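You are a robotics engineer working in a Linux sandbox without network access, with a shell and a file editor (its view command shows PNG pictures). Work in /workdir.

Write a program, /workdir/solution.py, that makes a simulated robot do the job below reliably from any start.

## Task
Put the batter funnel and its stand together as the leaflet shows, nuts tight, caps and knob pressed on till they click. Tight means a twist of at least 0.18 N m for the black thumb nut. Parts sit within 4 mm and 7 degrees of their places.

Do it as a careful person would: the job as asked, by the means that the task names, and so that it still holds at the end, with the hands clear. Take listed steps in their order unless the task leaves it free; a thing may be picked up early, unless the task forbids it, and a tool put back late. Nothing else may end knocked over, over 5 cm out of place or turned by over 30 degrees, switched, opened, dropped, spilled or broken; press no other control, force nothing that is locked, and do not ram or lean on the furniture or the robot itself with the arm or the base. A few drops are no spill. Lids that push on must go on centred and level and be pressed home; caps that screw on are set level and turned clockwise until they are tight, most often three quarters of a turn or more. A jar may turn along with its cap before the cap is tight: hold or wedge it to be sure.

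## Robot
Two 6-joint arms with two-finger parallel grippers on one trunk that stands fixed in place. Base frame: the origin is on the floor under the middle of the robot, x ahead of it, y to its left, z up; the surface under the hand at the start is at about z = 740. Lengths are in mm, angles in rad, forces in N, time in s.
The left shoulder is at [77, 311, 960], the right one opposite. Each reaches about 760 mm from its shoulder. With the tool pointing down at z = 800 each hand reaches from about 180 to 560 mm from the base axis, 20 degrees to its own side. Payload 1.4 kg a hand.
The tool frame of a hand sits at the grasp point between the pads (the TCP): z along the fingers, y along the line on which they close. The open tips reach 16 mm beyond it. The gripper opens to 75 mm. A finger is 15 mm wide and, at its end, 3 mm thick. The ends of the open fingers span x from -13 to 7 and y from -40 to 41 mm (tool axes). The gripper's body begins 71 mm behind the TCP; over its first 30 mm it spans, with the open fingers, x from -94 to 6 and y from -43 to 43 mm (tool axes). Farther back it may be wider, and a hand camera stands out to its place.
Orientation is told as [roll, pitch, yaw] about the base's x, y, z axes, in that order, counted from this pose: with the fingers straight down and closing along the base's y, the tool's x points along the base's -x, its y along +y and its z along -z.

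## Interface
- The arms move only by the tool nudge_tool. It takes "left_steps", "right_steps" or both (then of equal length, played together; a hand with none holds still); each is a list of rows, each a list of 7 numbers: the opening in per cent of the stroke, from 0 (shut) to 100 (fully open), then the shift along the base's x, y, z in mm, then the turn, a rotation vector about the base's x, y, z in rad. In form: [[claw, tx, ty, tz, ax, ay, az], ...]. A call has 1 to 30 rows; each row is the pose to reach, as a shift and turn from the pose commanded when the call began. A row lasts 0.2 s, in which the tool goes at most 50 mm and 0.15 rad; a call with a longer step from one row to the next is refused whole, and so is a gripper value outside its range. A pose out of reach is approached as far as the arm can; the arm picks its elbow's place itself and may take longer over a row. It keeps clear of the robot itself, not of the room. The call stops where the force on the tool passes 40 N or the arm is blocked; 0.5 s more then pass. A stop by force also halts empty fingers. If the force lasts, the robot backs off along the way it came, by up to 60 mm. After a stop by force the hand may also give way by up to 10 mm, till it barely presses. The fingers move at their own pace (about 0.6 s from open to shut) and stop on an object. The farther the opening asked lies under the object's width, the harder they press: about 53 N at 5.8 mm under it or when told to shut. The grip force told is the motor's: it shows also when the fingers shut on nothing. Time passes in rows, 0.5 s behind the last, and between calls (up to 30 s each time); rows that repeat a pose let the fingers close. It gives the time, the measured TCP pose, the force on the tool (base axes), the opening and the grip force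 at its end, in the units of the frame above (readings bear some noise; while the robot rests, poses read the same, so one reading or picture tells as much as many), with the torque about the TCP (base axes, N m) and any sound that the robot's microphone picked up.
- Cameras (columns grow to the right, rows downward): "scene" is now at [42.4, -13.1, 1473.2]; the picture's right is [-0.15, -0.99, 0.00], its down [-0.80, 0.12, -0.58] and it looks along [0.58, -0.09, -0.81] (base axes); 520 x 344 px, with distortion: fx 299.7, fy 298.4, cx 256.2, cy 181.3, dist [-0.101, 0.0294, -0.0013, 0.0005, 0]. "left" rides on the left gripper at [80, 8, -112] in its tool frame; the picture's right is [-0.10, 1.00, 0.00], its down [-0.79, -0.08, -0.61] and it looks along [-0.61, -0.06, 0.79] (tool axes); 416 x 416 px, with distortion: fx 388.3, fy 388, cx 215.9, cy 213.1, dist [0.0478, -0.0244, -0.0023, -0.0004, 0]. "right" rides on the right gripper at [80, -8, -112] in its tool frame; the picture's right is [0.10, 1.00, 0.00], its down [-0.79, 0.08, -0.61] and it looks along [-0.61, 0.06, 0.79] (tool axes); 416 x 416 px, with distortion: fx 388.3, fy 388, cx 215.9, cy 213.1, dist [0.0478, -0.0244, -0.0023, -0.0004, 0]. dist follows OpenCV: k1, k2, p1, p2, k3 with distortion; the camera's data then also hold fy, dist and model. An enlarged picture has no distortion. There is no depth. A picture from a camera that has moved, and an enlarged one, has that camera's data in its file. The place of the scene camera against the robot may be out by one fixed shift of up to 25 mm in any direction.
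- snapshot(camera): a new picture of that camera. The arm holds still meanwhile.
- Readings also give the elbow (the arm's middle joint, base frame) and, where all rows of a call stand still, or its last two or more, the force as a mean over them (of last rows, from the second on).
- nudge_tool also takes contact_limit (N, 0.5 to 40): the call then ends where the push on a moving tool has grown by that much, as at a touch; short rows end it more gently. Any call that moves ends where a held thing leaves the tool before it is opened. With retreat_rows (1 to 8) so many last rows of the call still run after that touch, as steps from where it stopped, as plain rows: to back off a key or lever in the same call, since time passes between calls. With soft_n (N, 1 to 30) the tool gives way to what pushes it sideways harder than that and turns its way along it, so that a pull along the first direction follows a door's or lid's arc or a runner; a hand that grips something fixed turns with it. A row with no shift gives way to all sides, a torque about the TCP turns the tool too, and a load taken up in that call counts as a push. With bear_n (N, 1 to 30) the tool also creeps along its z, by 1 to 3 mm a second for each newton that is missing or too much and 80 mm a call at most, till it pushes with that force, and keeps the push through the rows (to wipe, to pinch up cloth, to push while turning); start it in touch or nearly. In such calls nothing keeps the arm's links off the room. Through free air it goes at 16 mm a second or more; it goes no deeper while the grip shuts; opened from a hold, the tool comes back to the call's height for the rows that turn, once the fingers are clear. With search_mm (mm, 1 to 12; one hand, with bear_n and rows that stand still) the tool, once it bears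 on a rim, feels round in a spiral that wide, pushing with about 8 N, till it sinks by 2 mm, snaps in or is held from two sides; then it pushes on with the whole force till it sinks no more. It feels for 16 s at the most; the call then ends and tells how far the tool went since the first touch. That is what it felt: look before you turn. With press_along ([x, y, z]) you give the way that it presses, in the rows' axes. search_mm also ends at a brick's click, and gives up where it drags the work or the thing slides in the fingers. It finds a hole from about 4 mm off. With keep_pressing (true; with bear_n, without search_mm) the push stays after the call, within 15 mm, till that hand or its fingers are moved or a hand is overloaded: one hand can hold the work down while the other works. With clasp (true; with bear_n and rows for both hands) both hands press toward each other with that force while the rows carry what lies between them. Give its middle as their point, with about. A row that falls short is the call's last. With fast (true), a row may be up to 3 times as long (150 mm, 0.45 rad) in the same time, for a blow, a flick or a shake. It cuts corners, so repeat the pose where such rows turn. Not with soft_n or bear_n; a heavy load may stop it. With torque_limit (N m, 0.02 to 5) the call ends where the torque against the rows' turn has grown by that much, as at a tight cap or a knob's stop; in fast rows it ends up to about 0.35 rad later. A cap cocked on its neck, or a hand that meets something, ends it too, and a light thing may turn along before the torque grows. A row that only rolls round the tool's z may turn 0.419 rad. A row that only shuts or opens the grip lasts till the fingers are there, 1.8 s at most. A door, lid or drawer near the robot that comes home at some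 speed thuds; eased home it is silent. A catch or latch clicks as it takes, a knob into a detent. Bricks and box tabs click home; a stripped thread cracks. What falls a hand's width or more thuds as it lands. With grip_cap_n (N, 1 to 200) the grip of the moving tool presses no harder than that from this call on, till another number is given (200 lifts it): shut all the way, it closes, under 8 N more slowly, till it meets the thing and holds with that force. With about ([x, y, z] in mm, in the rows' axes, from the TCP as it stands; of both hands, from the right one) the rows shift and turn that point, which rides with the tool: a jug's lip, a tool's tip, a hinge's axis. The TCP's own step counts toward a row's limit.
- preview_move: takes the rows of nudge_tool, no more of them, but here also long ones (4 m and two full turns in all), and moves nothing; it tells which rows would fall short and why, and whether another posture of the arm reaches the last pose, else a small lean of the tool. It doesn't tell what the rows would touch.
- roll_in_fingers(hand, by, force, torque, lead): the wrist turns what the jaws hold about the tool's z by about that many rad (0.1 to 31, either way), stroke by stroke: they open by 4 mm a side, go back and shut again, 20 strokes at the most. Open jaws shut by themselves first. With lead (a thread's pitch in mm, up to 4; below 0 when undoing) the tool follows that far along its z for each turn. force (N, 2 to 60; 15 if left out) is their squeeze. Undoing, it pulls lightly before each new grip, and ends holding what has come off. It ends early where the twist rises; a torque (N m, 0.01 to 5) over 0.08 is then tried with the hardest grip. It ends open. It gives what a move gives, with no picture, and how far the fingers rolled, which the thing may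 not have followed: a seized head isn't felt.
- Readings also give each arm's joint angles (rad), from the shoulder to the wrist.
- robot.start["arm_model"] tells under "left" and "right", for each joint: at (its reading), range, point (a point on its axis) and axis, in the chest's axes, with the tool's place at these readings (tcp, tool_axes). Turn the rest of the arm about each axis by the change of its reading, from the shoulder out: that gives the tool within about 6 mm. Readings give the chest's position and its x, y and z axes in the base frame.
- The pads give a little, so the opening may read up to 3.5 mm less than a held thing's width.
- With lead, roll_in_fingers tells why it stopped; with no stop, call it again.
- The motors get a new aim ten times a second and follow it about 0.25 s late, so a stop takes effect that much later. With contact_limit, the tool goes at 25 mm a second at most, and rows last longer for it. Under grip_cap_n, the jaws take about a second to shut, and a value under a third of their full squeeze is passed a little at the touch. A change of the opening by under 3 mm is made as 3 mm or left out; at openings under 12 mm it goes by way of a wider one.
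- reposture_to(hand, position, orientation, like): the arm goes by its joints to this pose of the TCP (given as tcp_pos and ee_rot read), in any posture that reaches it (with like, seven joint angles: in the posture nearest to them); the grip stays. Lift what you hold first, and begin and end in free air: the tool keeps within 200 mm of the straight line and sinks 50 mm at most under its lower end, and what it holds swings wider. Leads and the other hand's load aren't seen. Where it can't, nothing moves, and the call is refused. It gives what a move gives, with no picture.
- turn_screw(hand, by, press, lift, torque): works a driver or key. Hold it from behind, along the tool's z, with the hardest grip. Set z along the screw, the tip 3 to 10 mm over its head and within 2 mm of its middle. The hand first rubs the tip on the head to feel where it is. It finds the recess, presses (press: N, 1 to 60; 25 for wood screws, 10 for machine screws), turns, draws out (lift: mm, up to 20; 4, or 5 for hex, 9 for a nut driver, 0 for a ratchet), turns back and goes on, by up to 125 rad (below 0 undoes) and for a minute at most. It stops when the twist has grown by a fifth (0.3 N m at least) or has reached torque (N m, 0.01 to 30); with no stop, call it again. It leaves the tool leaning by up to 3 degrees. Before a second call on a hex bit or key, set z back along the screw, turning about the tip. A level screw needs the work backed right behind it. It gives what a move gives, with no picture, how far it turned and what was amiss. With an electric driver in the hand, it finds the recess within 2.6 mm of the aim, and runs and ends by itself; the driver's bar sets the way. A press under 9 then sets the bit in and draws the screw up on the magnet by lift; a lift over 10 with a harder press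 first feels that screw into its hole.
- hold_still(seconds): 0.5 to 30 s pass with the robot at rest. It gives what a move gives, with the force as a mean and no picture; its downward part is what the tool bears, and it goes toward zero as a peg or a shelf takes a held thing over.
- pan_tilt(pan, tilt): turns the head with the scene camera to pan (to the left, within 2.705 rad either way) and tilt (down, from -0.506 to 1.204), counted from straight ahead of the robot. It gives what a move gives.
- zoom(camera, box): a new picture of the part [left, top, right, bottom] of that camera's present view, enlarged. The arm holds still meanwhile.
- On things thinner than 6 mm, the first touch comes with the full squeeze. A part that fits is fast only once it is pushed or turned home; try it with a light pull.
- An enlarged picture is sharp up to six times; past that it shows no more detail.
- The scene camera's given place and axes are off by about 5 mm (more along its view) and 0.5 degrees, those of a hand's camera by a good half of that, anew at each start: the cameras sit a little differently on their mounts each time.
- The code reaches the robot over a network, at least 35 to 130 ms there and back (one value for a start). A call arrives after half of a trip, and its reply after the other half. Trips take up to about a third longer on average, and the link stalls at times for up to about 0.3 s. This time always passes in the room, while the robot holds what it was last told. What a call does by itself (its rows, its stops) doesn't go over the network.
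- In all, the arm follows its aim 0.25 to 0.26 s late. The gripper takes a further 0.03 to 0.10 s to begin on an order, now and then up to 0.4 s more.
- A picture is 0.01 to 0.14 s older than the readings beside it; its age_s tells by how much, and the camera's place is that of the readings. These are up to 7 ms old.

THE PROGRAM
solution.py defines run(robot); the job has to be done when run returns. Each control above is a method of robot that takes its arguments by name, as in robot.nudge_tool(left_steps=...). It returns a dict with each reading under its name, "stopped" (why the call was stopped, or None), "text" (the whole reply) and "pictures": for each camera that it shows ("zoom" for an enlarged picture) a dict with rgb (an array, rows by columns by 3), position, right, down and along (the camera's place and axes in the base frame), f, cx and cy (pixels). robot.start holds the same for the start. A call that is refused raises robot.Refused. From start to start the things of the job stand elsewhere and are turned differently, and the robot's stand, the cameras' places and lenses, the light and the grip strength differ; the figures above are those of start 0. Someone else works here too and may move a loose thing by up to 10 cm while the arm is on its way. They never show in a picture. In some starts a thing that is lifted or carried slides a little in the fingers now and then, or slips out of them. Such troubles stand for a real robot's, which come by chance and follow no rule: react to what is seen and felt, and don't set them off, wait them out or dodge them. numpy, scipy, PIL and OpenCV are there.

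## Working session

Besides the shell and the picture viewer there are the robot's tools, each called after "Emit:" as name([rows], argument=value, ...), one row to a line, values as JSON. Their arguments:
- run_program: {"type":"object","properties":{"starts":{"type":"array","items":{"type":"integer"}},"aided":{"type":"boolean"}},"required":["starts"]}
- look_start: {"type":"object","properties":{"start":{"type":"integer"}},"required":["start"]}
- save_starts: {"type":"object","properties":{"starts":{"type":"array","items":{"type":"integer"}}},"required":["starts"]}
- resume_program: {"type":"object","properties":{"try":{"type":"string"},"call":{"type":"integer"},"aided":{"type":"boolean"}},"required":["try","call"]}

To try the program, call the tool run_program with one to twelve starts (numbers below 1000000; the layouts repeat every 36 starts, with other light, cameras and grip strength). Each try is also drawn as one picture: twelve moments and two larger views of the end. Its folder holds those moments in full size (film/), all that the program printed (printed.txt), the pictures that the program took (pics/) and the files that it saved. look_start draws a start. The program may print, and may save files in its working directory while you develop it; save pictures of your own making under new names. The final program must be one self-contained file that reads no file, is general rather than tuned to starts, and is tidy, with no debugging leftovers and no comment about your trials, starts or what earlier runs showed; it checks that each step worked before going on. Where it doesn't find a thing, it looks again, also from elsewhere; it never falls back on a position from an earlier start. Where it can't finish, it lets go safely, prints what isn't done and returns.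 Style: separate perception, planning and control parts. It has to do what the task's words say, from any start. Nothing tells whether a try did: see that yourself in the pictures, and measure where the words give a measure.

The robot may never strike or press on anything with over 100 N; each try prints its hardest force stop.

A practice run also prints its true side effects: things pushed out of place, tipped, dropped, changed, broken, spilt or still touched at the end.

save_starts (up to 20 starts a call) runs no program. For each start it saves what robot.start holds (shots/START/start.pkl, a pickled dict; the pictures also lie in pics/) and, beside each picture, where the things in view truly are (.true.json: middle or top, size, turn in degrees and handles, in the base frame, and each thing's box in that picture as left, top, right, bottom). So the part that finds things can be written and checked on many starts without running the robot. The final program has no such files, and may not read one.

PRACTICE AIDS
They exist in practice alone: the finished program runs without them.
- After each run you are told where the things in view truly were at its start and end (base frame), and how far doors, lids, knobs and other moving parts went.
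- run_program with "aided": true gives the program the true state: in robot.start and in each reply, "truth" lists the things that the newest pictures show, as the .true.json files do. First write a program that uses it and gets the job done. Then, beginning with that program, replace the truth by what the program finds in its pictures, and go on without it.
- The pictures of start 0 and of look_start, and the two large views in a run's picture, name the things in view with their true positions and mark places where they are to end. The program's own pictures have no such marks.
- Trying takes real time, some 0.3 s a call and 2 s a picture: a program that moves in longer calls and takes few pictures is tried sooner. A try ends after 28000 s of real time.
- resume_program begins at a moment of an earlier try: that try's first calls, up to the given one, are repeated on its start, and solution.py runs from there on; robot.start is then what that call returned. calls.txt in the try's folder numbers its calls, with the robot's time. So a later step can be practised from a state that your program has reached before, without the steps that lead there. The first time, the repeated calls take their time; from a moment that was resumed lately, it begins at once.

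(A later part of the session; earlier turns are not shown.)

```bash
cd /workdir && cat src/i_control.py
```

```text
# ======================================================================================
# Control: the robot, its hands and cameras
# ======================================================================================

ARM_FOOT = {"left": np.array([60.0, 300.0, 0.0]), "right": np.array([60.0, -300.0, 0.0])}
JOINT_FRICTION = np.array([5.0, 16.0, 10.0, 8.5, 6.0, 7.5]) / 1000
JOINT_STIFFNESS = np.array([80.0, 80.0, 80.0, 10.0, 10.0, 10.0])


class Trouble(Exception):
    """A move or a step went otherwise than planned."""


class Gone(Trouble):
    """A part isn't where it was left."""


def camera_pose(data):
    U, _, V = np.linalg.svd(np.array([data["right"], data["down"], data["along"]]).T)
    return pose(U @ V, data["position"])


def eased(length, top=46.0):
    """The shares of a way that rows reach which start and end slowly."""
    for count in itertools.count(1):
        k = np.arange(count)
        steps = np.minimum(np.minimum(14 + 16 * k, 7 + 13 * k[::-1]), top)
        if steps.sum() >= length:
            return np.cumsum(steps) / steps.sum()


class Hand:
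    """One arm with its gripper and camera. Its moves are told as true poses of the tool in the world.

    The joints are springs with friction: each one trails its aim by its friction, on the side it came from.
    The span is the opening with which the fingers take their present load and let it go; they hold it between the widths.
    """

    def __init__(self, rig, side):
        self.rig, self.side = rig, side
        self.foot = ARM_FOOT[side] + rig.reply["chest position"]
        self.tool = ArmErrors(rig.belief, rig.base, self.foot, self.joints_read())
        self.lens = rig.reply["pictures"][side]
        self.cast = colour_cast(self.lens["rgb"])
        self.mounts = [inverse(self.pose_read()) @ camera_pose(self.lens)]
        self.camera = Frame(rig.belief, self.mounts[0], spread(3.0, 0.005), self.tool)
        self.aim = self.tool.q
        self.friction = JOINT_FRICTION
        self.opening = self.span = FULL_OPENING
        self.widths = (0, 0)
        self.load = None
        self.limbs = [Solid(shape) for shape in LIMBS]

    def pose_read(self):
        reply = self.rig.reply
        return pose(Rotation.from_euler("xyz", reply[self.side + "_ee_rot"]).as_matrix() @ FINGERS_DOWN,
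                    reply[self.side + "_tcp_pos"])

    def joints_read(self):
        return solve_joints(moved(self.pose_read(), -self.foot), clip=True)

    @property
    def T(self):
        return self.tool.T

    @property
    def width(self):
        return self.rig.reply[self.side + "_grip_width"]

    @property
    def shape(self):
        return hand_shape(round(self.width))

    @property
    def torque(self):
        return self.rig.reply[self.side + "_ft_torque"]

    @property
    def holds(self):
        """Whether the fingers have stopped on something as wide as their load."""
        return max(self.widths[0], 1.2) < self.width < self.widths[1]

    def get_ready(self, grips):
        self.span, self.widths = grips.opening, grips.widths

    def solids(self):
        """The hand and the arm's links as they hide things from the cameras."""
        joints = self.tool.rough_chain(self.tool.q)[1][1:5]
        for limb, start, end in zip(self.limbs, joints, joints[1:]):
            limb.at = pose(swing(EZ, end - start), start)
        return [self, *self.limbs]

    def balls(self):
        """Balls that cover the hand and what it holds."""
        balls = hand_balls(round(self.width))
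        if self.load is None:
            return balls
        skin = apply(self.load.value, self.load.shape.skin[::len(self.load.shape.skin) // 180 + 1])
        return np.vstack([balls, np.c_[skin, np.ones(len(skin))]])

    def view(self):
        return Lens(self.lens, self.camera)

    def picture(self, box=None):
        data = self.rig.photograph(self.side, box)
        seen = camera_pose(data)
        if len(self.mounts) < 12:
            self.mounts.append(inverse(self.pose_read()) @ seen)
        mount = pose(Rotation.from_matrix([m[:3, :3] for m in self.mounts]).mean().as_matrix(),
                     np.mean(self.mounts, 0)[:3, 3])
        self.tool.read(solve_joints(moved(seen @ inverse(mount), -self.foot), clip=True))
        return Picture(data, self.camera)

    def play(self, aims, expected=None, **options):
        """Send the motors through these aims, a row for each, or more where they lie far apart.

        Returns whether they were stopped for the expected reason; any other stop is a trouble.
        """
        rows, last = [], self.aim
        for q in aims:
            if not joint_room(q) > -0.03:
                raise Trouble("a pose is out of reach")
            rows += list(np.linspace(last, q, int(travel(last, q) / 48) + 2)[1:])
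            last = q
        for first in range(0, len(rows), 30):
            start, batch = chain(self.aim)[0], np.array(rows[first:first + 30])
            steps = [[self.opening / FULL_OPENING * 100, *(T[:3, 3] - start[:3, 3]),
                      *rotvec(T[:3, :3] @ start[:3, :3].T)] for T in chain(batch)[0]]
            reply = self.rig.call("nudge_tool", **{self.side + "_steps": np.array(steps).tolist()}, **options)
            self.aim = self.tool.q if reply["stopped"] else batch[-1]
            if reply["stopped"] and expected and expected in reply["stopped"]:
                return True
            if reply["stopped"]:
                raise Trouble(reply["stopped"])
        return False

    def follow(self, path, free=True, **options):
        """Go through these motor angles, leading each joint by its friction. Free moves tell what the lead is."""
        q0, lead = self.tool.q, self.aim - self.tool.q
        aims, way, last, turned_at = [], np.zeros(6), q0, q0
        for q in path:
            going = np.abs(q - last) > 0.0008
            turned_at = np.where(going & (np.sign(q - last) != way), last, turned_at)
            way, last = np.where(going, np.sign(q - last), way), np.where(going, q, last)
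            aims.append(np.clip(q + np.where(way != 0, way * self.friction, lead), JOINT_LOW - 0.02, JOINT_HIGH + 0.02))
        stopped = self.play(aims, **options)
        trace('follow', self.side, free, q0, lead, way, path[-1], self.aim, self.tool.q, len(path))  #DEV
        if free:
            q = self.tool.q
            turned_back = (way * lead < -0.8 * self.friction) & (np.abs(q - q0).max() < 0.15)
            self.friction = np.clip(self.friction - 0.15 * turned_back * way * (q - path[-1]),
                                    0.4 * JOINT_FRICTION, 2 * JOINT_FRICTION)
            self.aim = q + np.where(way * (q - turned_at) > 0.003, way * self.friction,
                                    np.clip(self.aim - q, -self.friction, self.friction))
        return stopped

    def travel_through(self, corners):
        path, last = [], self.tool.q
        for q in corners:
            path += list(last + eased(travel(last, q))[:, None] * (q - last))
            last = q
        self.follow(path)

    def slide(self, poses, step=14.0, free=True):
        """Go in straight lines through these poses."""
        path, last = [], self.T
        for T in poses:
            length = max(np.linalg.norm(T[:3, 3] - last[:3, 3]), 200 * np.linalg.norm(rotvec(T[:3, :3] @ last[:3, :3].T)))
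            path += [self.tool.joints_for(between(last, T, share))
                     for share in np.linspace(0, 1, int(length / step) + 2)[1:]]
            last = T
        self.follow(path, free)

    def offset(self, goal, point):
        """The shift of a point of the tool and the tool's turn that lead to the goal."""
        return np.r_[apply(goal, point) - apply(self.T, point), rotvec(goal[:3, :3] @ self.T[:3, :3].T)]

    def nudge(self, goal, point, weights, free=True):
        """One small step toward the goal, made by those joints that will carry it out most surely."""
        q, lead = self.tool.q, self.aim - self.tool.q
        root = np.kron(np.eye(2), self.tool.root()[:3, :3])
        J, wanted = weights[:, None] * (root @ jacobian(q, point)), weights * self.offset(goal, point)
        best = (np.inf, None)
        for used in itertools.product((0, 1), repeat=6):
            step = np.linalg.solve((J * used).T @ (J * used) + 25 * np.eye(6), (J * used).T @ wanted)
            doubt = (0.0007 + 0.13 * np.abs(np.sign(step) * self.friction - lead)) * used
            cost = ((J @ step - wanted) ** 2).sum() + ((J * doubt) ** 2).sum()
            if cost < best[0]:
                best = (cost, step)
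        self.follow([q + best[1]], free)

    def steer(self, goal, point, lever, tolerance, tries=5, heights=0.4):
        """Bring a point of the tool to where the goal has it.

        A turn counts as a shift at the lever's length, and heights count less than other shifts.
        """
        weights = np.array([1, 1, heights, lever, lever, lever])
        for _ in range(tries):
            if np.linalg.norm(weights * self.offset(goal, point)) < tolerance:
                break
            self.nudge(goal, point, weights)
        trace('steer', self.side, self.offset(goal, point) * [1, 1, 1, 1e3, 1e3, 1e3], _)  #DEV

    def land(self, goal, point):
        """Bring a point of the tool down to the face that lies where the goal has it. Returns whether it met that spot."""
        for _ in range(3):
            self.slide([moved(goal, 7 * EZ)])
            self.steer(moved(goal, 2.5 * EZ), point, 10, 1.0, heights=0.7)
            self.steer(goal, point, 10, 0.7, heights=0.7)
            miss = self.offset(goal, point)
            trace('land', miss, _)  #DEV
            if np.hypot(*miss[:2]) < 1.2 and miss[2] > -1.3:
                return True
        return False

    def give_for(self, force, point, q):
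        """How far the aims must lie beyond the joint angles q for a point of the tool to press with a force (N)."""
        return jacobian(q, point)[:3].T @ (force @ self.tool.root()[:3, :3] / 1000) / JOINT_STIFFNESS

    def press(self, force, point, rocking=0.0):
        """Press down with a point of the tool, rising to a force and easing off again. The arm may count as blocked."""
        q, asides = self.tool.q, np.repeat([EX, EY, -EX, -EY], 2, 0) * rocking if rocking else []
        forces = [-force / 2 * EZ, *[-force * EZ] * 5, *(aside - force * EZ for aside in asides), 0 * EZ]
        self.play([np.clip(q + self.give_for(F, point, q), JOINT_LOW, JOINT_HIGH) for F in forces], expected="blocked")

    def relax(self):
        self.play([self.tool.q])

    def open(self, width):
        self.opening = min(width, FULL_OPENING)
        self.relax()

    def shut(self, squeeze):
        self.opening = 0.0
        self.play([self.aim], grip_cap_n=squeeze if squeeze < 50 else 200)


class Rig:
    """The robot: its latest readings, the belief about it, its head and hands.

    It listens for parts that click on, and counts those that have popped off again.
    """

    def __init__(self, robot):
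        self.robot, self.reply = robot, robot.start
        self.belief = Belief()
        self.base = Frame(self.belief, np.eye(4), np.zeros((6, 6)))
        self.head = Frame(self.belief, np.eye(4), np.zeros((6, 6)), self.base)
        self.lens = robot.start["pictures"]["scene"]
        self.cast = colour_cast(self.lens["rgb"])
        self.clicked, self.popped = False, 0
        self.hands = [Hand(self, side) for side in ARM_FOOT]

    def other(self, hand):
        return self.hands[hand is self.hands[0]]

    def arms(self):
        return [solid for hand in self.hands for solid in hand.solids()]

    def ask(self, name, **arguments):
        try:
            reply = getattr(self.robot, name)(**arguments)
        except self.robot.Refused as refusal:
            raise Trouble(f"the robot refused: {refusal}") from refusal
        heard = " ".join(line for line in reply["text"].splitlines() if line.startswith("heard"))
        clicks = heard.count("snap") + heard.count("click")
        self.clicked |= clicks > 0
        self.popped = max(self.popped + heard.count("pop") - clicks, 0)
        return reply

    def call(self, name, **arguments):
        self.reply = self.ask(name, **arguments)
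        for hand in self.hands:
            hand.tool.read(hand.joints_read())
        return self.reply

    def photograph(self, camera, box=None):
        if box is None:
            return self.ask("snapshot", camera=camera)["pictures"][camera]
        return self.ask("zoom", camera=camera, box=[int(v) for v in box])["pictures"]["zoom"]

    def turn_head(self, pan, tilt):
        self.call("pan_tilt", pan=float(pan), tilt=float(tilt))
        data = self.photograph("scene")
        self.head.reset(self.base.T @ camera_pose(data), spread(14.0, 0.01), self.base)
        return Picture(data, self.head)

    def view(self):
        return Lens(self.lens, self.head)

    def picture(self, box=None):
        return Picture(self.photograph("scene", box), self.head)
```

```bash
cd /workdir && sed -n 252,305p src/j_job.py; cat dev/drive.py; cat dev/off.py; cat sol.sh
```

```text
        raise Trouble("it has slipped out of the fingers")

    def set_down(self, hand, rests):
        """Put the held part down in the handiest of these rests, given as (pose, leeway)."""
        part = hand.load
        reaches = [self.reach(hand, part, grips_like(inverse(part.value), hand.span, leeway), T, caution=0.3) for T, leeway in rests]
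        for reach in sorted(reaches, key=lambda reach: reach.least.min()):
            tool = reach.best()
            if tool is not None:
                self.go(hand, hand.tool.joints_for(moved(tool, 28 * EZ)), [tool])
                self.check_load(hand)
                self.lower_to_floor(hand, tool)
                self.let_go(hand)
                rest = part.kind.aligned(reach.part_pose, part.T)
                part.lay(part.kind.centred(rest[:3, :3], apply(reach.part_pose, part.shape.middle)), (3, 3, 1), 0.05)
                return
        raise Trouble("there is no room to set it down")

    def lower_to_floor(self, hand, tool):
        skin = apply(tool @ hand.load.value, hand.load.shape.skin)
        tool = moved(tool, (self.scene.floor_at(skin) - skin[:, 2]).max() * EZ)
        hand.slide([moved(tool, 7 * EZ)])
        hand.steer(moved(tool, 4 * EZ), PAD, 25, 1.2, 3)
        hand.slide([moved(tool, -1.5 * EZ)], 2.5, free=False)

    def let_go(self, hand, leave=True):
        part = hand.load
        hand.relax()
        part.hand_over(None, FIXED)
        hand.load, part.state = None, "loose"
        hand.open(hand.span + max(hand.width - part.kind.width, 0))
        if leave:
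            self.back_off(hand)

    def back_off(self, hand):
        hand.slide([T for T in way_out(hand.T)[2:] if joint_room(hand.tool.joints_for(T)) > 0])


# ======================================================================================
# Control: fitting the parts
# ======================================================================================

ASIDE = ((0, 0), (0, 0), (1.2, 0), (-0.6, 1), (-0.6, -1), (0, 0), (-1.8, 0), (0.9, 1.6), (0.9, -1.6))


class Fitter(Porter):
    """Brings a held part to its place, and presses or screws it home."""

    def watch(self, hand, part, place, way):
        """The cameras that are to watch: the hand's own, and the other hand's from the side or else the head's."""
        helper = self.rig.other(hand)
        helper.opening = FULL_OPENING
        room, bodies = self.room(helper, others_way=way), [part, self.scene.fitted[place.carrier]]
        for q in side_views(helper, room, hand.camera.T[:3, 3], apply(part.T, place.tip) - 6 * EZ, bodies, self.scene.blockers())[:3]:
"""dev driver: logging, checkpoints, truth-fed survey"""
import core, pickle, time, os, glob, sys, traceback
from tools import *
STATE=dict(n=0,looks=0,follow=[],job=None,t0=time.time(),truth={})
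def log(*a):
    j=STATE['job']; t=j.rig.reply['time_s'] if j else 0
    with open('log.txt','a') as f: print(f"[{STATE['n']} {t:.0f}s]",*a,file=f)
class Wrap:
    def __init__(s,r): s.r=r; s.start=r.start; s.Refused=r.Refused
    def __getattr__(s,name):
        def f(**k):
            rep=getattr(s.r,name)(**k); STATE['n']+=1
            if rep.get('stopped'): log('STOPPED',rep['stopped'])
            odd=[l for l in rep['text'].splitlines() if name not in('zoom','snapshot') and not l.startswith(('time_s','left_','right_','chest','head','left joints','right joints','stops so'))]
            odd=[l for l in odd if 'stopped' not in l]
            if odd: log('TEXT',' | '.join(odd)[:300])
            if 'truth' in rep: STATE['last_truth']=rep['truth']
            return rep
        return f
def name_of(b): return b.kind.name if hasattr(b,'kind') else [k for k,v in vars(core).items() if v is b.shape][0]
def trace(tag,*a):
    if tag=='follow': STATE['follow'].append(a); return
    if tag=='look':
        pic,bodies,blockers,fit=a; k=STATE['looks']=STATE['looks']+1; os.makedirs('looks',exist_ok=True)
        side=[h.side for h in STATE['job'].rig.hands if h.camera is pic.camera]
        B=pic.camera.belief; saved=B.save(); before=[inverse(pic.camera.T)@b.T for b in bodies]
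        if fit.change is not None: B.restore(saved,fit.change)
        pic.T=pic.camera.T; rgb=pic.rgb; pic.rgb=bright(rgb); im=overlay(pic,bodies,blockers,px=7); pic.rgb=rgb
        if side: pickle.dump((dict(freeze(pic),rgb=cv2.imencode('.png',pic.rgb)[1]),[(name_of(b),b.T) for b in bodies],[(name_of(b),b.T) for b in blockers if hasattr(b,'kind') and b not in bodies],[(h.T,round(h.width)) for h in STATE['job'].rig.hands]),open(f'looks/{k:03d}.fit','wb'))
        mv=[np.linalg.norm(apply(inverse(pic.T)@b.T,b.shape.middle)-apply(o,b.shape.middle)) for b,o in zip(bodies,before)]
        B.restore(saved); pic.T=pic.camera.T
        im=np.ascontiguousarray(im[::-1,::-1] if side else im); cv2.putText(im,f"{k} {fit.score:.2f}",(4,20),0,.6,(255,255,0),2); save_img(f'looks/{k:03d}.jpg',im)
        log(f'look {k}',side[0][0] if side else 'head',f'{fit.score:.2f} s{fit.surprise:.1f}',*[f"{name_of(b)}:{fit.score_of(b):.2f}/{len(fit.hits.get(b,()))}/{m:.1f}" for b,m in zip(bodies,mv)]); return
    if tag=='identify':
        pic,rated,canvas=a; rated=[(g.search,g) for g in rated]; S,best=max(rated,key=lambda p:p[1].merit,default=(None,None)); k=STATE['looks']=STATE['looks']+1; os.makedirs('looks',exist_ok=True)
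        side=[h.side for h in STATE['job'].rig.hands if h.camera is pic.camera]; im=bright(pic.rgb); where=(); found=best is not None and best.sure
        tilt=lambda T: round(np.degrees(np.arccos(T[2,2].clip(-1,1))))
        if best is not None and best.fitted is not None:
            rgb=pic.rgb; pic.rgb=im; im=overlay(pic,[Solid(S.kind.shape,at=best.fitted)],S.scene.blockers(),px=7); pic.rgb=rgb; where=(apply(best.fitted,S.kind.shape.middle),)
        name=S.kind.name if S else '-'
        im=np.ascontiguousarray(im[::-1,::-1] if side else im); cv2.putText(im,f"{k} {name} {'' if found else 'NO'}",(4,20),0,.6,(255,255,0),2); save_img(f'looks/{k:03d}.jpg',im)
        gs=sorted([(s,g) for s,g in rated if g.fitted is not None],key=lambda p:-p[1].merit)
        STATE.setdefault('rated',[]).append((k,[(s.kind.name,apply(g.fitted,s.kind.shape.middle),tilt(g.fitted),*g.notes,g.sure,g.merit) for s,g in gs]))
        if side or STATE.get('keep'): pickle.dump((freeze(pic),[(s.kind.name,g.fitted,g.merit) for s,g in gs],STATE.get('last_truth')),open(f'looks/{k:03d}.pkl','wb'))
        rival=[(s,g) for s,g in gs if s is not gs[0][0] or (abs if s.kind.flips else float)(g.fitted[:3,2]@gs[0][1].fitted[:3,2])<.8][:1]
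        if gs and S.kind.colour!='steel':
            row=[canvas.tones*(.6+.4*canvas.free[:,None])]
            for s_,g in gs[:1]+rival:
                canvas.compare(s_.kind,g.fitted); layers,used,pred,shown=canvas.last; d=canvas.blurred(canvas.backdrop*~shown[:,None]); d[used]+=pred; row.append(d)
            row=np.hstack([cv2.resize(np.uint8(np.clip(r*1.2,0,255)).reshape(canvas.side,canvas.side,3),(166,166),interpolation=cv2.INTER_CUBIC)[::-1 if side else 1,::-1 if side else 1] for r in (row+[0*row[0]])[:3]])
            cv2.putText(row,f"{k} "+' '.join(f"{s_.kind.name[-3:]}{tilt(g.fitted)}:{g.merit:.0f}" for s_,g in gs[:1]+rival),(4,16),0,.5,(255,0,0),1); save_img(f'looks/{k:03d}r.jpg',row)
        log(f'ident {k}',side[0][0] if side else 'head',name,'OK' if found else 'no',*where,*[f"[{s.kind.name[-3:]} {tilt(g.fitted)} e{g.notes[0]:.2f} c{g.notes[1]:.2f} g{g.notes[2]:.2f} m{g.merit:.4g}]" for s,g in gs[:1]+rival]); return
    log(tag,*[round(float(v),2) if isinstance(v,(float,np.floating)) else v for v in a])
core.trace=trace
SHARED={id(v):('g',k) for k,v in vars(core).items() if isinstance(v,Shape)}; SHARED.update({id(v):('k',k) for k,v in KINDS.items()}); SHARED.update({id(v):('p',k) for k,v in enumerate(PLACES)})
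class P(pickle.Pickler):
    def persistent_id(s,o): return ('r',0) if isinstance(o,Wrap) else SHARED.get(id(o))
def checkpoint(job,tag):
    os.makedirs('ck',exist_ok=True); job.rig.reply={k:v for k,v in job.rig.reply.items() if k!='pictures'}
    with open(f"ck/{STATE['n']:04d}_{tag}.pkl",'wb') as f: P(f).dump((job,STATE['n'],STATE['looks']))
    log('CHECKPOINT',tag,f"real {time.time()-STATE['t0']:.0f} cpu {time.process_time():.0f}")
def load(path,robot):
    class U(pickle.Unpickler):
        def persistent_load(s,i): return robot if i[0]=='r' else {'g':vars(core),'k':KINDS,'p':PLACES}[i[0]][i[1]]
    job,STATE['n'],STATE['looks']=U(open(path,'rb')).load()
    if not hasattr(job,'done'):
        job.done=[p for p in PLACES if p.name in getattr(job.scene,'fitted',())]; job.rig.clicked=False
        for h in job.rig.hands: h.limbs=[Solid(s) for s in LIMBS]
    for h in job.rig.hands: h.__dict__.setdefault('span',75.); h.__dict__.setdefault('widths',(0,0))
    job.rig.__dict__.setdefault('popped',0)
    return job
def drive(robot,resume=None,stop=None,hook=None,skip=(),tries=3):
    core.ATTEMPTS=tries
    robot=Wrap(robot)
    try:
        if robot.start['time_s']>0: job=STATE['job']=load(glob.glob('/workdir/runs/'+resume)[0],robot)
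        else:
            job=STATE['job']=Job(robot); job.prepare(); log('MISSING',[p.kind.name for p in job.scene.parts if p.state=='missing'])
        if hook: return hook(job)
        for k,place in enumerate(PLACES[:stop]):
            if place not in job.done and k not in skip:
                checkpoint(job,str(k)); log('=====',place.name)
                try: job.complete(place)
                except Trouble:
                    if k>2: raise
                    log('TROUBLE GAVE UP',place.name); job.recover(False)
                if job.rig.popped: log('MEND'); job.mend()
        checkpoint(job,'end'); job.finish(); print('done')
    except Exception:
        log(traceback.format_exc()); print('failed')
from drive import *
import drive as D
class Dummy:
    Refused=Exception
def off(path):
    return load(glob.glob('/workdir/runs/'+path)[0],Dummy())
#!/bin/bash
# sol.sh 'drive args' [import]
cat > /workdir/solution.py <<F
import sys; sys.path.insert(0,'/workdir/dev')
from drive import *
$2
def run(robot): drive(robot,$1)
F
python3 /workdir/build.py
```

```bash
cd /workdir && cat src/g_scene.py
```

```text
# ======================================================================================
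# Perception: the board and the parts on it
# ======================================================================================


def zoom_box(view, points, margin, least=70):
    """The part of a camera's view, of the view's own proportions, that shows these points with a margin (mm)."""
    points = np.atleast_2d(points)
    u = view.project(points)
    span = np.ptp(u, axis=0) + 2 * margin * view.scale_at(points.mean(0))
    size = view.size * np.clip((span / view.size).max(), least / view.size[0], 1)
    corner = np.clip((u.min(0) + u.max(0) - size) / 2, 0, view.size - size)
    return None if size[0] > 0.85 * view.size[0] else np.r_[corner, corner + size]


class Part(Body):
    """One part of the job: missing, loose, held or fitted."""

    def __init__(self, belief, kind):
        super().__init__(belief, kind.shape, np.eye(4), FIXED)
        self.kind, self.state, self.tried = kind, "missing", []

    @property
    def middle(self):
        return apply(self.T, self.shape.middle)

    @property
    def corners(self):
        return apply(self.T, self.shape.corners)

    @property
    def points(self):
        """Points just inside the part's surface."""
        skin = self.shape.skin[::len(self.shape.skin) // 60 + 1]
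        return apply(self.T, 0.8 * skin + 0.2 * self.shape.middle)

    def play(self, shift, turn, axes=np.eye(3), about=None):
        """The covariance of shifts and turns along these world axes, about a point of the part (else its middle)."""
        A = adjoint(pose(self.T[:3, :3].T @ axes, self.shape.middle if about is None else about))
        if self.kind.turns == 0:
            A[5] = 0
        return A @ spread(shift, turn) @ A.T

    def slip(self, hand, slack):
        """The covariance of a slide and a turn between a hand's pads."""
        return slack ** 2 * self.play([1.5, 0.3, 1.5], [0.012, 0.05, 0.012], hand.T[:3, :3], apply(inverse(self.value), PAD))

    def failed_grips(self, grips):
        """For each grip, how many like it have missed this part."""
        return sum(np.abs(grips.T - T).max((1, 2)) < 0.3 for T in self.tried)

    def lay(self, T, shift, turn):
        """Believe that the part lies loose about here. On its side it may have rolled."""
        self.reset(T, FIXED)
        self.loosen(self.play(shift, turn) + self.play(0.0, [0, 0, 0.3 * np.hypot(*T[:2, 2])], T[:3, :3]))
        self.state = "loose"


class Scene:
    """Everything on the table, as far as it is known."""

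    def __init__(self, rig):
        belief = rig.belief
        self.rig = rig
        self.plate = Body(belief, PLATE, pose(p=PLATE_Z * EZ), FIXED)
        self.board = Body(belief, BOARD, np.eye(4), spread([1.0, 1.0, 0.5], [0.0005, 0.0005, 0.002]))
        self.holders = Body(belief, HOLDERS, np.eye(4), spread([0.7, 0.7, 0.2], 0.0005), self.board)
        self.table, self.platform = Solid(TABLE), Solid(PLATFORM, rig.base)
        self.floors = [self.board, self.table, self.platform]
        self.furniture = [self.holders, Solid(LEAFLET), Solid(TOWEL)]
        self.parts = [Part(belief, KINDS[place.kind]) for place in PLACES]
        self.fitted = {"plate": self.plate}
        self.hints, self.refuted = [], []

    def known(self, but=None):
        return [p for p in self.parts if p.state != "missing" and p is not but]

    def loose(self, kind):
        return [p for p in self.parts if p.state == "loose" and p.kind is kind]

    def obstacles(self, but=None):
        return [*self.floors, self.plate, *self.furniture, *(p for p in self.known(but) if p.state != "held")]

    def blockers(self):
        return [self.board, self.plate, self.holders, self.platform, *self.known(), *self.rig.arms()]

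    def coverings(self):
        return [self.platform, Solid(SOCKETS_AND_PEGS, self.plate), *self.furniture, *self.known(), *self.rig.arms()]

    def clutter(self):
        """The layer over the table in which unknown things may lie."""
        return Solid(TALL_CLUTTER if any(p.kind.large and p.state == "missing" for p in self.parts) else LOW_CLUTTER)

    def target(self, place, part=None):
        """The pose of a place; with a part, the one of its kind that lies nearest to the part's pose."""
        carrier = self.fitted[place.carrier].T
        T = pose((carrier if KINDS[place.kind].turns else self.plate.T)[:3, :3], apply(carrier, place.at))
        if place.guides == LEGS:
            off = np.array([apply(inverse(T) @ self.fitted[name].T, 150 * EZ)[:2] for name in LEGS]) - SOCKETS
            turn = np.mean([x * dy - y * dx for (x, y), (dx, dy) in zip(SOCKETS, off - off.mean(0))]) / 76 ** 2
            T = T @ pose(turning(EZ, turn), [*off.mean(0), 0])
        return T if part is None else part.kind.aligned(T, part.T)

    def error(self, part, place):
        """How far the part's tip is from its place along x, y and z, and by what angle the part is turned from it."""
        T = self.target(place, part)
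        return np.r_[apply(part.T, place.tip) - apply(T, place.tip), np.linalg.norm(rotvec(part.T[:3, :3] @ T[:3, :3].T))]

    def install(self, part, place):
        part.hand_over(self.fitted[place.carrier], FIXED)
        if self.rig.clicked:
            part.reset(self.target(place, part), spread(0.5, 0.01), self.fitted[place.carrier])
        part.state, self.fitted[place.name] = "fitted", part

    def sway(self, place, amount):
        """Allow for the play of the fitted parts that a place depends on."""
        for other in PLACES:
            if other.name in (place.carrier, *place.guides) or other.name == "carrier ring" and other.name in self.fitted:
                part = self.fitted[other.name]
                part.loosen(amount ** 2 * part.play(*other.sway, about=other.tip))
        self.plate.loosen(amount ** 2 * spread([0.3, 0.3, 0], [0, 0, 0.002]))

    def floor_at(self, X):
        """The height of the plate, board or table under these points."""
        local = apply(inverse(self.plate.T), X)[..., :2]
        on_plate = ((local > PLATE.low[:2]) & (local < PLATE.high[:2])).all(-1)
        on_board = (np.abs(np.asarray(X)[..., :2]) < BOARD_HALF).all(-1)
        return np.where(on_plate, PLATE_Z, np.where(on_board, BOARD_Z, TABLE_Z))

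    def has_room(self, part, T):
        """Whether a part in this pose would stay out of the board, the plate and the other parts."""
        skin = apply(T, part.shape.skin)
        near = [p for p in self.known(part) if np.linalg.norm(p.middle - skin.mean(0)) < (p.kind.size + part.kind.size) * 0.7]
        sunk = self.floor_at(skin + 2 * np.sign(skin)) - skin[:, 2] > 3
        return sunk.mean() < 0.06 and all((p.shape.distance(apply(inverse(p.T), skin)) < 0.5).mean() < 0.2 for p in near)

    def in_sight(self, part, eye):
        """Whether the other things leave most of a part to be seen from this point."""
        return unhidden(part.points, eye, self.obstacles(part)).mean() > 0.7

    def look(self, eye, bodies, points=None, margin=15.0, jolt=None):
        """Take a picture with a hand's camera or the head's, enlarged round the points, and fit the bodies to it.

        If the first body fits badly, it may have had a jolt: a twist with this covariance.
        """
        picture = eye.picture(None if points is None else zoom_box(eye.view(), points, margin))
        fit, belief = match(picture, bodies, self.blockers()), self.rig.belief
        if jolt is not None and fit.score_of(bodies[0]) < 0.7:
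            before = belief.P.copy()
            bodies[0].loosen(jolt)
            wider = match(picture, bodies, self.blockers())
            if wider.score_of(bodies[0]) > max(fit.score_of(bodies[0]) + 0.1, 0.45):
                trace('jolt', fit.score_of(bodies[0]), wider.score_of(bodies[0]))  #DEV
                fit = wider
            else:
                belief.P = before
        trace('look', picture, bodies, self.blockers(), fit)  #DEV
        return fit

    def examine(self, eye, parts, point, reach, guesses=()):
        """The best guess, from an enlarged picture, of how one of these missing parts lies near a point."""
        radius = 0.6 * max(part.kind.size for part in parts) + reach + 4
        picture = eye.picture(zoom_box(eye.view(), point, radius))
        canvas = Canvas(self, picture, eye.cast, parts[0].kind, point, radius)
        rated = [search.rate(guess, canvas) for search in [Search(self, eye, picture, part) for part in parts]
                 for guess in [*guesses, *(search.guesses(point, reach) if reach else [])]]
        for _ in range(0 if eye is self.rig or not reach else 2):
            leaning = sorted((g for g in rated if g.fitted is not None and g.turn[0] > 0.1), key=lambda g: -g.merit)
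            rated += [g.search.rate(Guess(g.fitted, g.shift, g.turn, g.odds), canvas) for g in leaning[:4]]
        trace('identify', picture, rated, canvas)  #DEV
        return max(rated, key=lambda guess: guess.merit, default=Guess(pose(p=point), 0, 0))

    def inspect(self, eye, part):
        """Find out from close by how a loose part lies. Returns whether it is there at all."""
        kind, point = part.kind, part.middle
        believed = Guess(part.T, (3, 3, 2.5), (0.03, 0.03, 0.05) if kind.large else (0.06, 0.06, 0.1), 1.04)
        part.state = "missing"
        best = self.examine(eye, [part], point, 0 if kind.large else 13, [believed])
        best.sure |= believed.sure
        if not best.adopt() and not kind.large:
            self.refuted.append((kind, point))
        return part.state == "loose"

    def in_holder(self, eye, part):
        """Look for a missing part in its holders."""
        for home in part.kind.homes:
            poses = [pose(R, apply(self.holders.T, home)) for R in part.kind.orientations(0, 0.4)[:8]]
            guesses = [Guess(T, (1.5, 1.5, 0.8), (0.02, 0.02, 0.15)) for T in poses if self.has_room(part, T)]
            if guesses and part.state == "missing":
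                self.examine(eye, [part], apply(poses[0], part.shape.middle), 0, guesses).adopt()

    def missing(self, kind):
        return next((p for p in self.parts if p.kind is kind and p.state == "missing"), None)

    def rivals(self, kind):
        """One missing part of this kind, and of each other kind that could be taken for it."""
        kinds = [k for k in KINDS.values() if k.colour == kind.colour and 0.7 < k.size / kind.size < 1.4]
        return list(filter(None, map(self.missing, [kind] if kind.large else kinds)))

    def try_spots(self, eye, kind, spots):
        """Examine the likeliest of these weighted spots for missing parts of a kind, and take the best guesses."""
        tried, guesses = [], []
        for _, spot in sorted(spots, key=lambda pair: -pair[0]):
            wanted = sum(p.kind is kind and p.state == "missing" for p in self.parts)
            enough = sum(g.sure and g.search.kind is kind for g in guesses) >= wanted and len(tried) > wanted
            if not enough and len(tried) < (4 if kind.large else 12) and all(
                    np.linalg.norm(spot - other) > min(kind.size / 2, 40) for other in tried):
                tried.append(spot)
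                guesses.append(self.examine(eye, self.rivals(kind), spot, 14 if kind.colour == "steel" else 0.3 * kind.size + 3))
        for guess, spot in sorted(zip(guesses, tried), key=lambda pair: -pair[0].merit):
            refuted = eye is self.rig and any(k is kind and np.linalg.norm(spot - at) < 20 for k, at in self.refuted)
            if refuted or not guess.adopt():
                self.hints.append((guess.merit, kind, spot))

    def scan(self, eye, boxes):
        """Look for the missing parts, the most striking first, in these parts of a camera's view."""
        pictures = [eye.picture(box) for box in boxes]
        for kind in sorted(KINDS.values(), key=lambda kind: (not kind.large, COLOURS.index(kind.colour), -kind.size)):
            for rest in kind.rests if kind.colour == "steel" else [None]:
                if self.missing(kind):
                    searches = [Search(self, eye, picture, self.missing(kind)) for picture in pictures]
                    self.try_spots(eye, kind, sum((s.outlines(rest) if rest else s.patches() for s in searches), []))

    def recheck(self, parts):
        """With the head's camera, check that the plate and these loose parts lie where they did."""
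        self.look(self.rig, [self.plate, self.board], apply(self.plate.T, PLATE.corners), 40, spread([25, 25, 0], [0, 0, 0.1])).accept()
        for part in parts:
            part.hand_over(None, part.play([1.0, 1.0, 0.2], [0.004, 0.004, 0.02]))
            fit = self.look(self.rig, [part], part.corners)
            if fit.length > 1.5 * part.kind.size and not fit.accept(0.4):
                part.state = "missing"

    def survey(self):
        """With the head's camera, check the loose parts and look for the missing ones."""
        rig, view = self.rig, self.rig.view()
        self.hints = []
        self.recheck([p for p in self.parts if p.state == "loose"])
        for part in self.parts:
            if part.state == "missing":
                self.in_holder(rig, part)
        middles = [(x, y, BOARD_Z) for x in (-125, 30, 185) for y in np.linspace(-470, 470, 5)]
        if any(part.state == "missing" for part in self.parts):
            self.scan(rig, [zoom_box(view, middle, 100) for middle in middles])
```

```bash
cd /workdir && sed -n 95,265p src/b_shapes.py
```

```text
               for x in (front - 0.5, FINGER_BACK + 0.5) for y in (0.2, thickness + 0.5)]
              for side in (1, -1) for sections in (FINGER_SECTIONS[:2], FINGER_SECTIONS[1:])]
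    return Shape([(-44, 0, [(0, -200), (31, -200), (31, -92), (0, -92)])], slices + [box(-94, 9, -43, 43, -92, -63)])


@lru_cache(None)
def hand_balls(opening):
    """Balls (x, y, z, radius) that cover the hand. Away from the fingertips they are wider, for safety."""
    balls = []
    for z in (14.5, 10, 4, -3, -11, -20, -31, -44, -60):
        front, thickness = (np.interp(-z, -FINGER_SECTIONS[:, 0], FINGER_SECTIONS[:, k]) for k in (1, 2))
        r = thickness / 2
        for x in np.linspace(front + r, FINGER_BACK - r, int((FINGER_BACK - front) / (2 * r + 3)) + 2):
            balls += [(x, side * (opening / 2 + r), z, r + max(0.0, -0.06 * z)) for side in (1, -1)]
    balls += [(x, y, -81, 17) for x in np.linspace(-83, -4, 5) for y in np.linspace(-33, 33, 4)]
    balls += [(-44, 0, z, 38) for z in (-110, -140, -172)] + [(-80, 0, -102, 24)]
    balls += [(x, 0, -122, 12) for x in (0, 18, 36, 54)]
    return np.array(balls + [(86, 0, -119, 26)], float)


@dataclass(eq=False)
class Rest:
    """A way to lie on a level floor: the tilt from upright and, if a part may be set down so, how far off that."""

    tilt: float
    leeway: float = 0.0


@dataclass(eq=False)
class Kind:
    """A kind of part. A hold is a point between the pads, the fingers' heading there and the width they meet.

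    The shape looks the same after each of so many turns about its axis (0: any). Homes are its holders on the board,
    and insert is the radius of a core of another colour.
    """

    name: str
    shape: Shape
    colour: str
    holds: list
    rests: list
    turns: int = 0
    flips: bool = False
    squeeze: float = 30.0
    homes: tuple = ()
    insert: float = 0.0

    @property
    def width(self):
        return self.holds[0][2]

    @property
    def size(self):
        return (self.shape.high - self.shape.low).max()

    @property
    def large(self):
        return self.size > 80

    @cached_property
    def symmetries(self):
        count = self.turns or 24
        spins = pose(turning(EZ, np.arange(count) * 2 * np.pi / count))
        flip = pose(turning(EX, np.pi), self.shape.high[2] * EZ)
        return np.concatenate([spins, spins @ flip]) if self.flips else spins

    def aligned(self, T, like):
        """Of the poses that look the same as T, the one whose axes lie nearest to those of another pose."""
        options = T @ self.symmetries
        T = options[(options[:, :3, :3] * like[:3, :3]).sum((1, 2)).argmax()]
        return T if self.turns else pose(swing(like[:3, 2], T[:3, 2]) @ like[:3, :3], T[:3, 3])

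    def orientations(self, tilt, step):
        """The axes of the poses with this tilt, about a step apart."""
        level = abs(np.sin(tilt)) < 0.01
        if level and not self.turns:
            return turning(EY, [tilt])
        whole = 2 * np.pi / (self.turns if level else 1 + self.flips)
        headings = turning(EZ, np.linspace(0, whole, int(whole / step) + 1, endpoint=False))
        spins = turning(EZ, [0.0] if level or not self.turns else [-0.6, 0.0, 0.6])
        return (headings[:, None] @ turning(EY, tilt) @ spins).reshape(-1, 3, 3)

    def centred(self, R, middle):
        return pose(R, middle - R @ self.shape.middle)

    def half_height(self, R):
        return -((self.shape.skin - self.shape.middle) @ R[2]).min()


def across(width, *heights):
    return [((0, 0, z), 0.0, width) for z in heights]


def along_wall(radius, z, width, degrees):
    return [((radius * np.cos(a), radius * np.sin(a), z), a + side * np.pi / 2, width)
            for a in np.radians(degrees) for side in (1, -1)]


LYING, UPSIDE_DOWN = np.pi / 2, np.pi
NOZZLE_RESTS = [Rest(0, 0.55), Rest(LYING), Rest(1.97, 0.2), Rest(UPSIDE_DOWN)]
CAP_RESTS = [Rest(0, 0.5), Rest(LYING, 0.37), Rest(UPSIDE_DOWN)]
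RING_HOLDS = along_wall(64, 3.5, 12, [side * a for side in (1, -1) for a in (25, 45, 65, 112, 160)] + [180])
KINDS = {kind.name: kind for kind in [
    Kind("wide nozzle", WIDE_NOZZLE, "yellow", across(22, 4, 8), NOZZLE_RESTS),
    Kind("narrow nozzle", NARROW_NOZZLE, "blue", across(22, 4, 8), NOZZLE_RESTS),
    Kind("drip cup", CUP, "red", across(55, 15), [Rest(0, 0.55), Rest(LYING, 0.2), Rest(UPSIDE_DOWN)], squeeze=15.0),
    Kind("leg", LEG, "steel", across(12, 115, 90), [Rest(LYING, 0.02)], homes=[(*xy, BOARD_Z) for xy in LEG_HOLDERS]),
    Kind("carrier ring", RING, "red", RING_HOLDS, [Rest(0, 0.02)], turns=1, squeeze=50.0, homes=[(*RING_REST, BOARD_Z + 10)]),
    Kind("cap", CAP, "black", across(18, 4, 8), CAP_RESTS, squeeze=50.0),
    Kind("funnel", FUNNEL, "steel", along_wall(54.7, 120, 3, range(-60, 61, 15)), [Rest(0), Rest(1.08, 0.02)], turns=2,
         squeeze=50.0, homes=[(*FUNNEL_HOLDER, BOARD_Z)]),
    Kind("valve rod", ROD, "steel", across(7, 147), [Rest(LYING, 0.02)], homes=[(*ROD_HOLDER, BOARD_Z)]),
    Kind("spring", SPRING, "coiled", across(13.8, 17), [Rest(0, 0.2), Rest(LYING, 0.4)], flips=True, squeeze=15.0),
    Kind("bridge", BRIDGE, "black", [((0, y, 22), np.pi / 2, 26) for y in (-45, -22, 0, 22)], [Rest(0, 0.02)],
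         turns=2, squeeze=50.0),
    Kind("thumb nut", NUT, "black", across(25, 8, 11), [Rest(0, 0.37), Rest(LYING, 0.2), Rest(UPSIDE_DOWN)], squeeze=50.0,
         insert=7.5),
    Kind("knob", KNOB, "red", across(26, 7, 14), CAP_RESTS, squeeze=50.0),
]}


@dataclass(eq=False)
class Place:
    """Where a part belongs, in the frame of what carries it.

    The part first engages at the height entry above its place, with its point tip; clear is the height at which it
    can be brought in from the side, and stop the one at which it comes to rest before it is pressed or screwed home.
    The guides are the places of other parts that it has to meet. Sway is its play (shift, turn) once it is fitted.
    """

    name: str
    kind: str
    carrier: str
    at: tuple
    entry: float
    finish: str = "rest"
    clear: float = 0.0
    tip: tuple = (0.0, 0.0, 0.0)
    guides: tuple = ()
    lever: float = 12.0
    pitch: float = 0.45
    stop: float = 0.0
    sway: tuple = (0.2, 0.004)

    def __post_init__(self):
        self.clear = max(self.clear, self.entry + 14)


LEGS = ("far leg", "left leg", "right leg")
BRIDGE_Z = RING_THICKNESS + EAR_THICKNESS
PLACES = [
    Place("wide nozzle", "wide nozzle", "plate", (*PEGS[1], 0), 15),
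    Place("narrow nozzle", "narrow nozzle", "plate", (*PEGS[0], 0), 15),
    Place("drip cup", "drip cup", "plate", (0, 0, 0), 4.2, clear=32, lever=25),
    *[Place(name, "leg", "plate", (x, y, 0), 24, lever=30, pitch=0.6, sway=(0.1, 0.012))
      for name, (x, y) in zip(LEGS, SOCKETS)],
    Place("carrier ring", "carrier ring", "plate", (0, 0, SHOULDER), 16, guides=LEGS, lever=70,
          sway=((1.8, 1.8, 0.3), (0.004, 0.004, 0.025))),
    *[Place("cap on the " + name, "cap", "carrier ring", (x, y, RING_THICKNESS), 16 - RING_THICKNESS, "click",
            pitch=0.3, stop=2) for name, (x, y) in zip(LEGS, SOCKETS)],
    Place("funnel", "funnel", "carrier ring", (0, 0, RING_THICKNESS - EAR_Z), STUD_TOP - RING_THICKNESS, clear=125,
          tip=(0, 0, EAR_Z), lever=70),
    Place("valve rod", "valve rod", "funnel", (0, 0, 2), 24, clear=140, lever=30, pitch=0.6, sway=(0.3, 0.012)),
    Place("spring", "spring", "valve rod", (0, 0, COLLAR_TOP), 161 - COLLAR_TOP, pitch=0.7),
    Place("bridge", "bridge", "carrier ring", (0, 0, BRIDGE_Z), STUD_TOP - BRIDGE_Z, guides=("valve rod", "funnel"),
          lever=70),
    *[Place(side + " thumb nut", "thumb nut", "carrier ring", (x, y, BRIDGE_Z + BRIDGE_TOP),
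            STUD_TOP - BRIDGE_Z - BRIDGE_TOP, "screw", guides=("bridge",), stop=6)
      for side, (x, y) in zip(("left", "right"), STUDS)],
    Place("knob", "knob", "valve rod", (0, 0, 149.4), 11.6, "click", guides=("bridge",), stop=2),
]
```

```bash
cd /workdir && for s in 6 15 7; do echo "--- $s"; n=$(grep -n "=====" runs/036_start$s/log.txt | tail -1 | cut -d: -f1); tail -n +$n runs/036_start$s/log.txt | grep -E "=====|TROUBLE|plan|grip|STOPPED|TEXT|ident|look" | cut -c1-190 | head -30; done
```

```text
--- 6
[442 428s] ===== cap on the left leg
[443 428s] look 200 head 0.80 s1.9 PLATE:0.78/493/0.2 BOARD:0.89/110/0.1
[444 428s] look 201 head 0.85 s0.1 cap:0.85/51/0.0
[445 428s] look 202 head 0.78 s0.2 cap:0.78/94/0.1
[446 428s] look 203 head 0.75 s1.8 funnel:0.75/377/1.5
[447 428s] look 204 head 0.99 s0.2 valve rod:0.99/156/0.3
[448 428s] look 205 head 0.98 s0.2 bridge:0.98/356/0.0
[448 428s] plan cap right 19.92 40.0 14.0 1.0 False [-198.3  237.2  746.8] 180.0
[451 442s] ident 206 r cap OK [-198.5  239.   751. ] [cap 178 e0.81 c0.73 g4.35 m4741] [cap 90 e0.70 c0.76 g4.08 m3818]
[454 445s] look 207 r 0.76 s1.2 cap:0.76/414/0.6
[463 453s] grip 15.7 55.1
[465 454s] look 208 r 0.89 s0.8 cap:0.89/258/1.2
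[465 454s] TROUBLE cap on the left leg there is no room to set it down
[467 456s] TROUBLE cap on the left leg this grip doesn't reach its place
[469 457s] TROUBLE cap on the left leg there is no room to set it down
[471 459s] TROUBLE cap on the left leg this grip doesn't reach its place
[473 460s] TROUBLE cap on the left leg there is no room to set it down
[475 462s] TROUBLE cap on the left leg this grip doesn't reach its place
--- 15
[210 246s] ===== narrow nozzle
[211 246s] look 104 head 0.88 s2.1 PLATE:0.88/347/0.5 BOARD:1.00/23/0.1
[212 246s] look 105 head 0.00 s0.0 narrow nozzle:0.00/0/0.0
[213 246s] look 106 head 0.00 s0.0 leg:0.00/0/0.0
[214 246s] look 107 head 0.00 s0.0 leg:0.00/0/0.0
[215 246s] look 108 head 0.00 s0.0 leg:0.00/0/0.0
[216 246s] look 109 head 0.92 s0.4 carrier ring:0.92/624/0.2
[217 246s] look 110 head 0.00 s0.0 funnel:0.00/0/0.0
[218 246s] look 111 head 0.00 s0.0 valve rod:0.00/0/0.0
[219 246s] look 112 head 0.98 s0.3 bridge:0.98/120/0.1
[219 246s] plan narrow nozzle right 27.98 17.0 7.0 1.0 False [-193.  -312.3  749.9] 113.0
[221 254s] ident 113 r narrow nozzle OK [-196.6 -313.8  750.1] [zle 115 e0.85 c0.97 g2.92 m6407] [zle 89 e0.56 c0.87 g2.60 m4330]
[224 257s] look 114 r 0.79 s2.2 narrow nozzle:0.79/374/1.5
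[232 264s] grip 19.8 28.9
[234 265s] look 115 r 0.89 s1.5 narrow nozzle:0.89/233/1.0
[236 270s] look 116 r 0.97 s0.4 narrow nozzle:0.97/237/0.2
[243 276s] look 117 head 0.79 s2.5 PLATE:0.77/530/0.2 BOARD:0.98/63/0.1
[244 276s] look 118 head 0.00 s0.0 narrow nozzle:0.00/0/0.0
[245 276s] look 119 head 0.00 s0.0 leg:0.00/0/0.0
[246 276s] look 120 head 0.00 s0.0 leg:0.00/0/0.0
[247 276s] look 121 head 0.00 s0.0 leg:0.00/0/0.0
[248 276s] look 122 head 0.92 s0.4 carrier ring:0.92/609/0.1
[249 276s] look 123 head 0.81 s0.6 funnel:0.81/32/0.3
[250 276s] look 124 head 0.00 s0.0 valve rod:0.00/0/0.0
[251 276s] look 125 head 0.00 s0.0 bridge:0.00/0/0.0
[251 276s] plan narrow nozzle right 27.26 3.0 14.0 1.0 False [-100.  -180.   761.8] 113.0
[253 285s] ident 126 r narrow nozzle OK [ -99.  -179.9  761.4] [zle 110 e0.77 c0.97 g3.42 m6845] [zle 179 e0.57 c0.94 g2.55 m4873]
[258 290s] look 127 r 0.76 s1.5 narrow nozzle:0.76/392/1.7
[267 298s] grip 19.8 29.4
[269 300s] look 128 r 0.69 s0.6 narrow nozzle:0.69/248/1.1
--- 7
[615 649s] ===== spring
[616 649s] look 262 head 0.87 s0.3 PLATE:0.87/386/0.0 BOARD:1.00/19/0.0
[617 649s] look 263 head 0.00 s0.0 spring:0.00/0/0.0
[618 649s] look 264 head 0.98 s0.3 bridge:0.98/330/0.1
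[618 649s] plan spring right 21.07 43.0 14.0 1.0 False [ 173.4 -145.2  746.9] 87.0
[621 660s] ident 265 r spring OK [ 184.3 -145.8  746.5] [ing 90 e0.72 c0.54 g1.26 m5362] [ing 0 e0.61 c0.30 g0.14 m2467]
[626 671s] look 266 r 0.85 s1.5 spring:0.85/73/2.6
[632 678s] grip 12.0 18.6
[634 679s] look 267 r 0.71 s1.1 spring:0.71/272/1.0
[634 679s] TROUBLE spring the right arm has no free way
[636 686s] TROUBLE spring this grip doesn't reach its place
[638 688s] TROUBLE spring the right arm has no free way
[640 695s] TROUBLE spring this grip doesn't reach its place
[642 697s] TROUBLE spring the right arm has no free way
[644 704s] TROUBLE spring this grip doesn't reach its place
```

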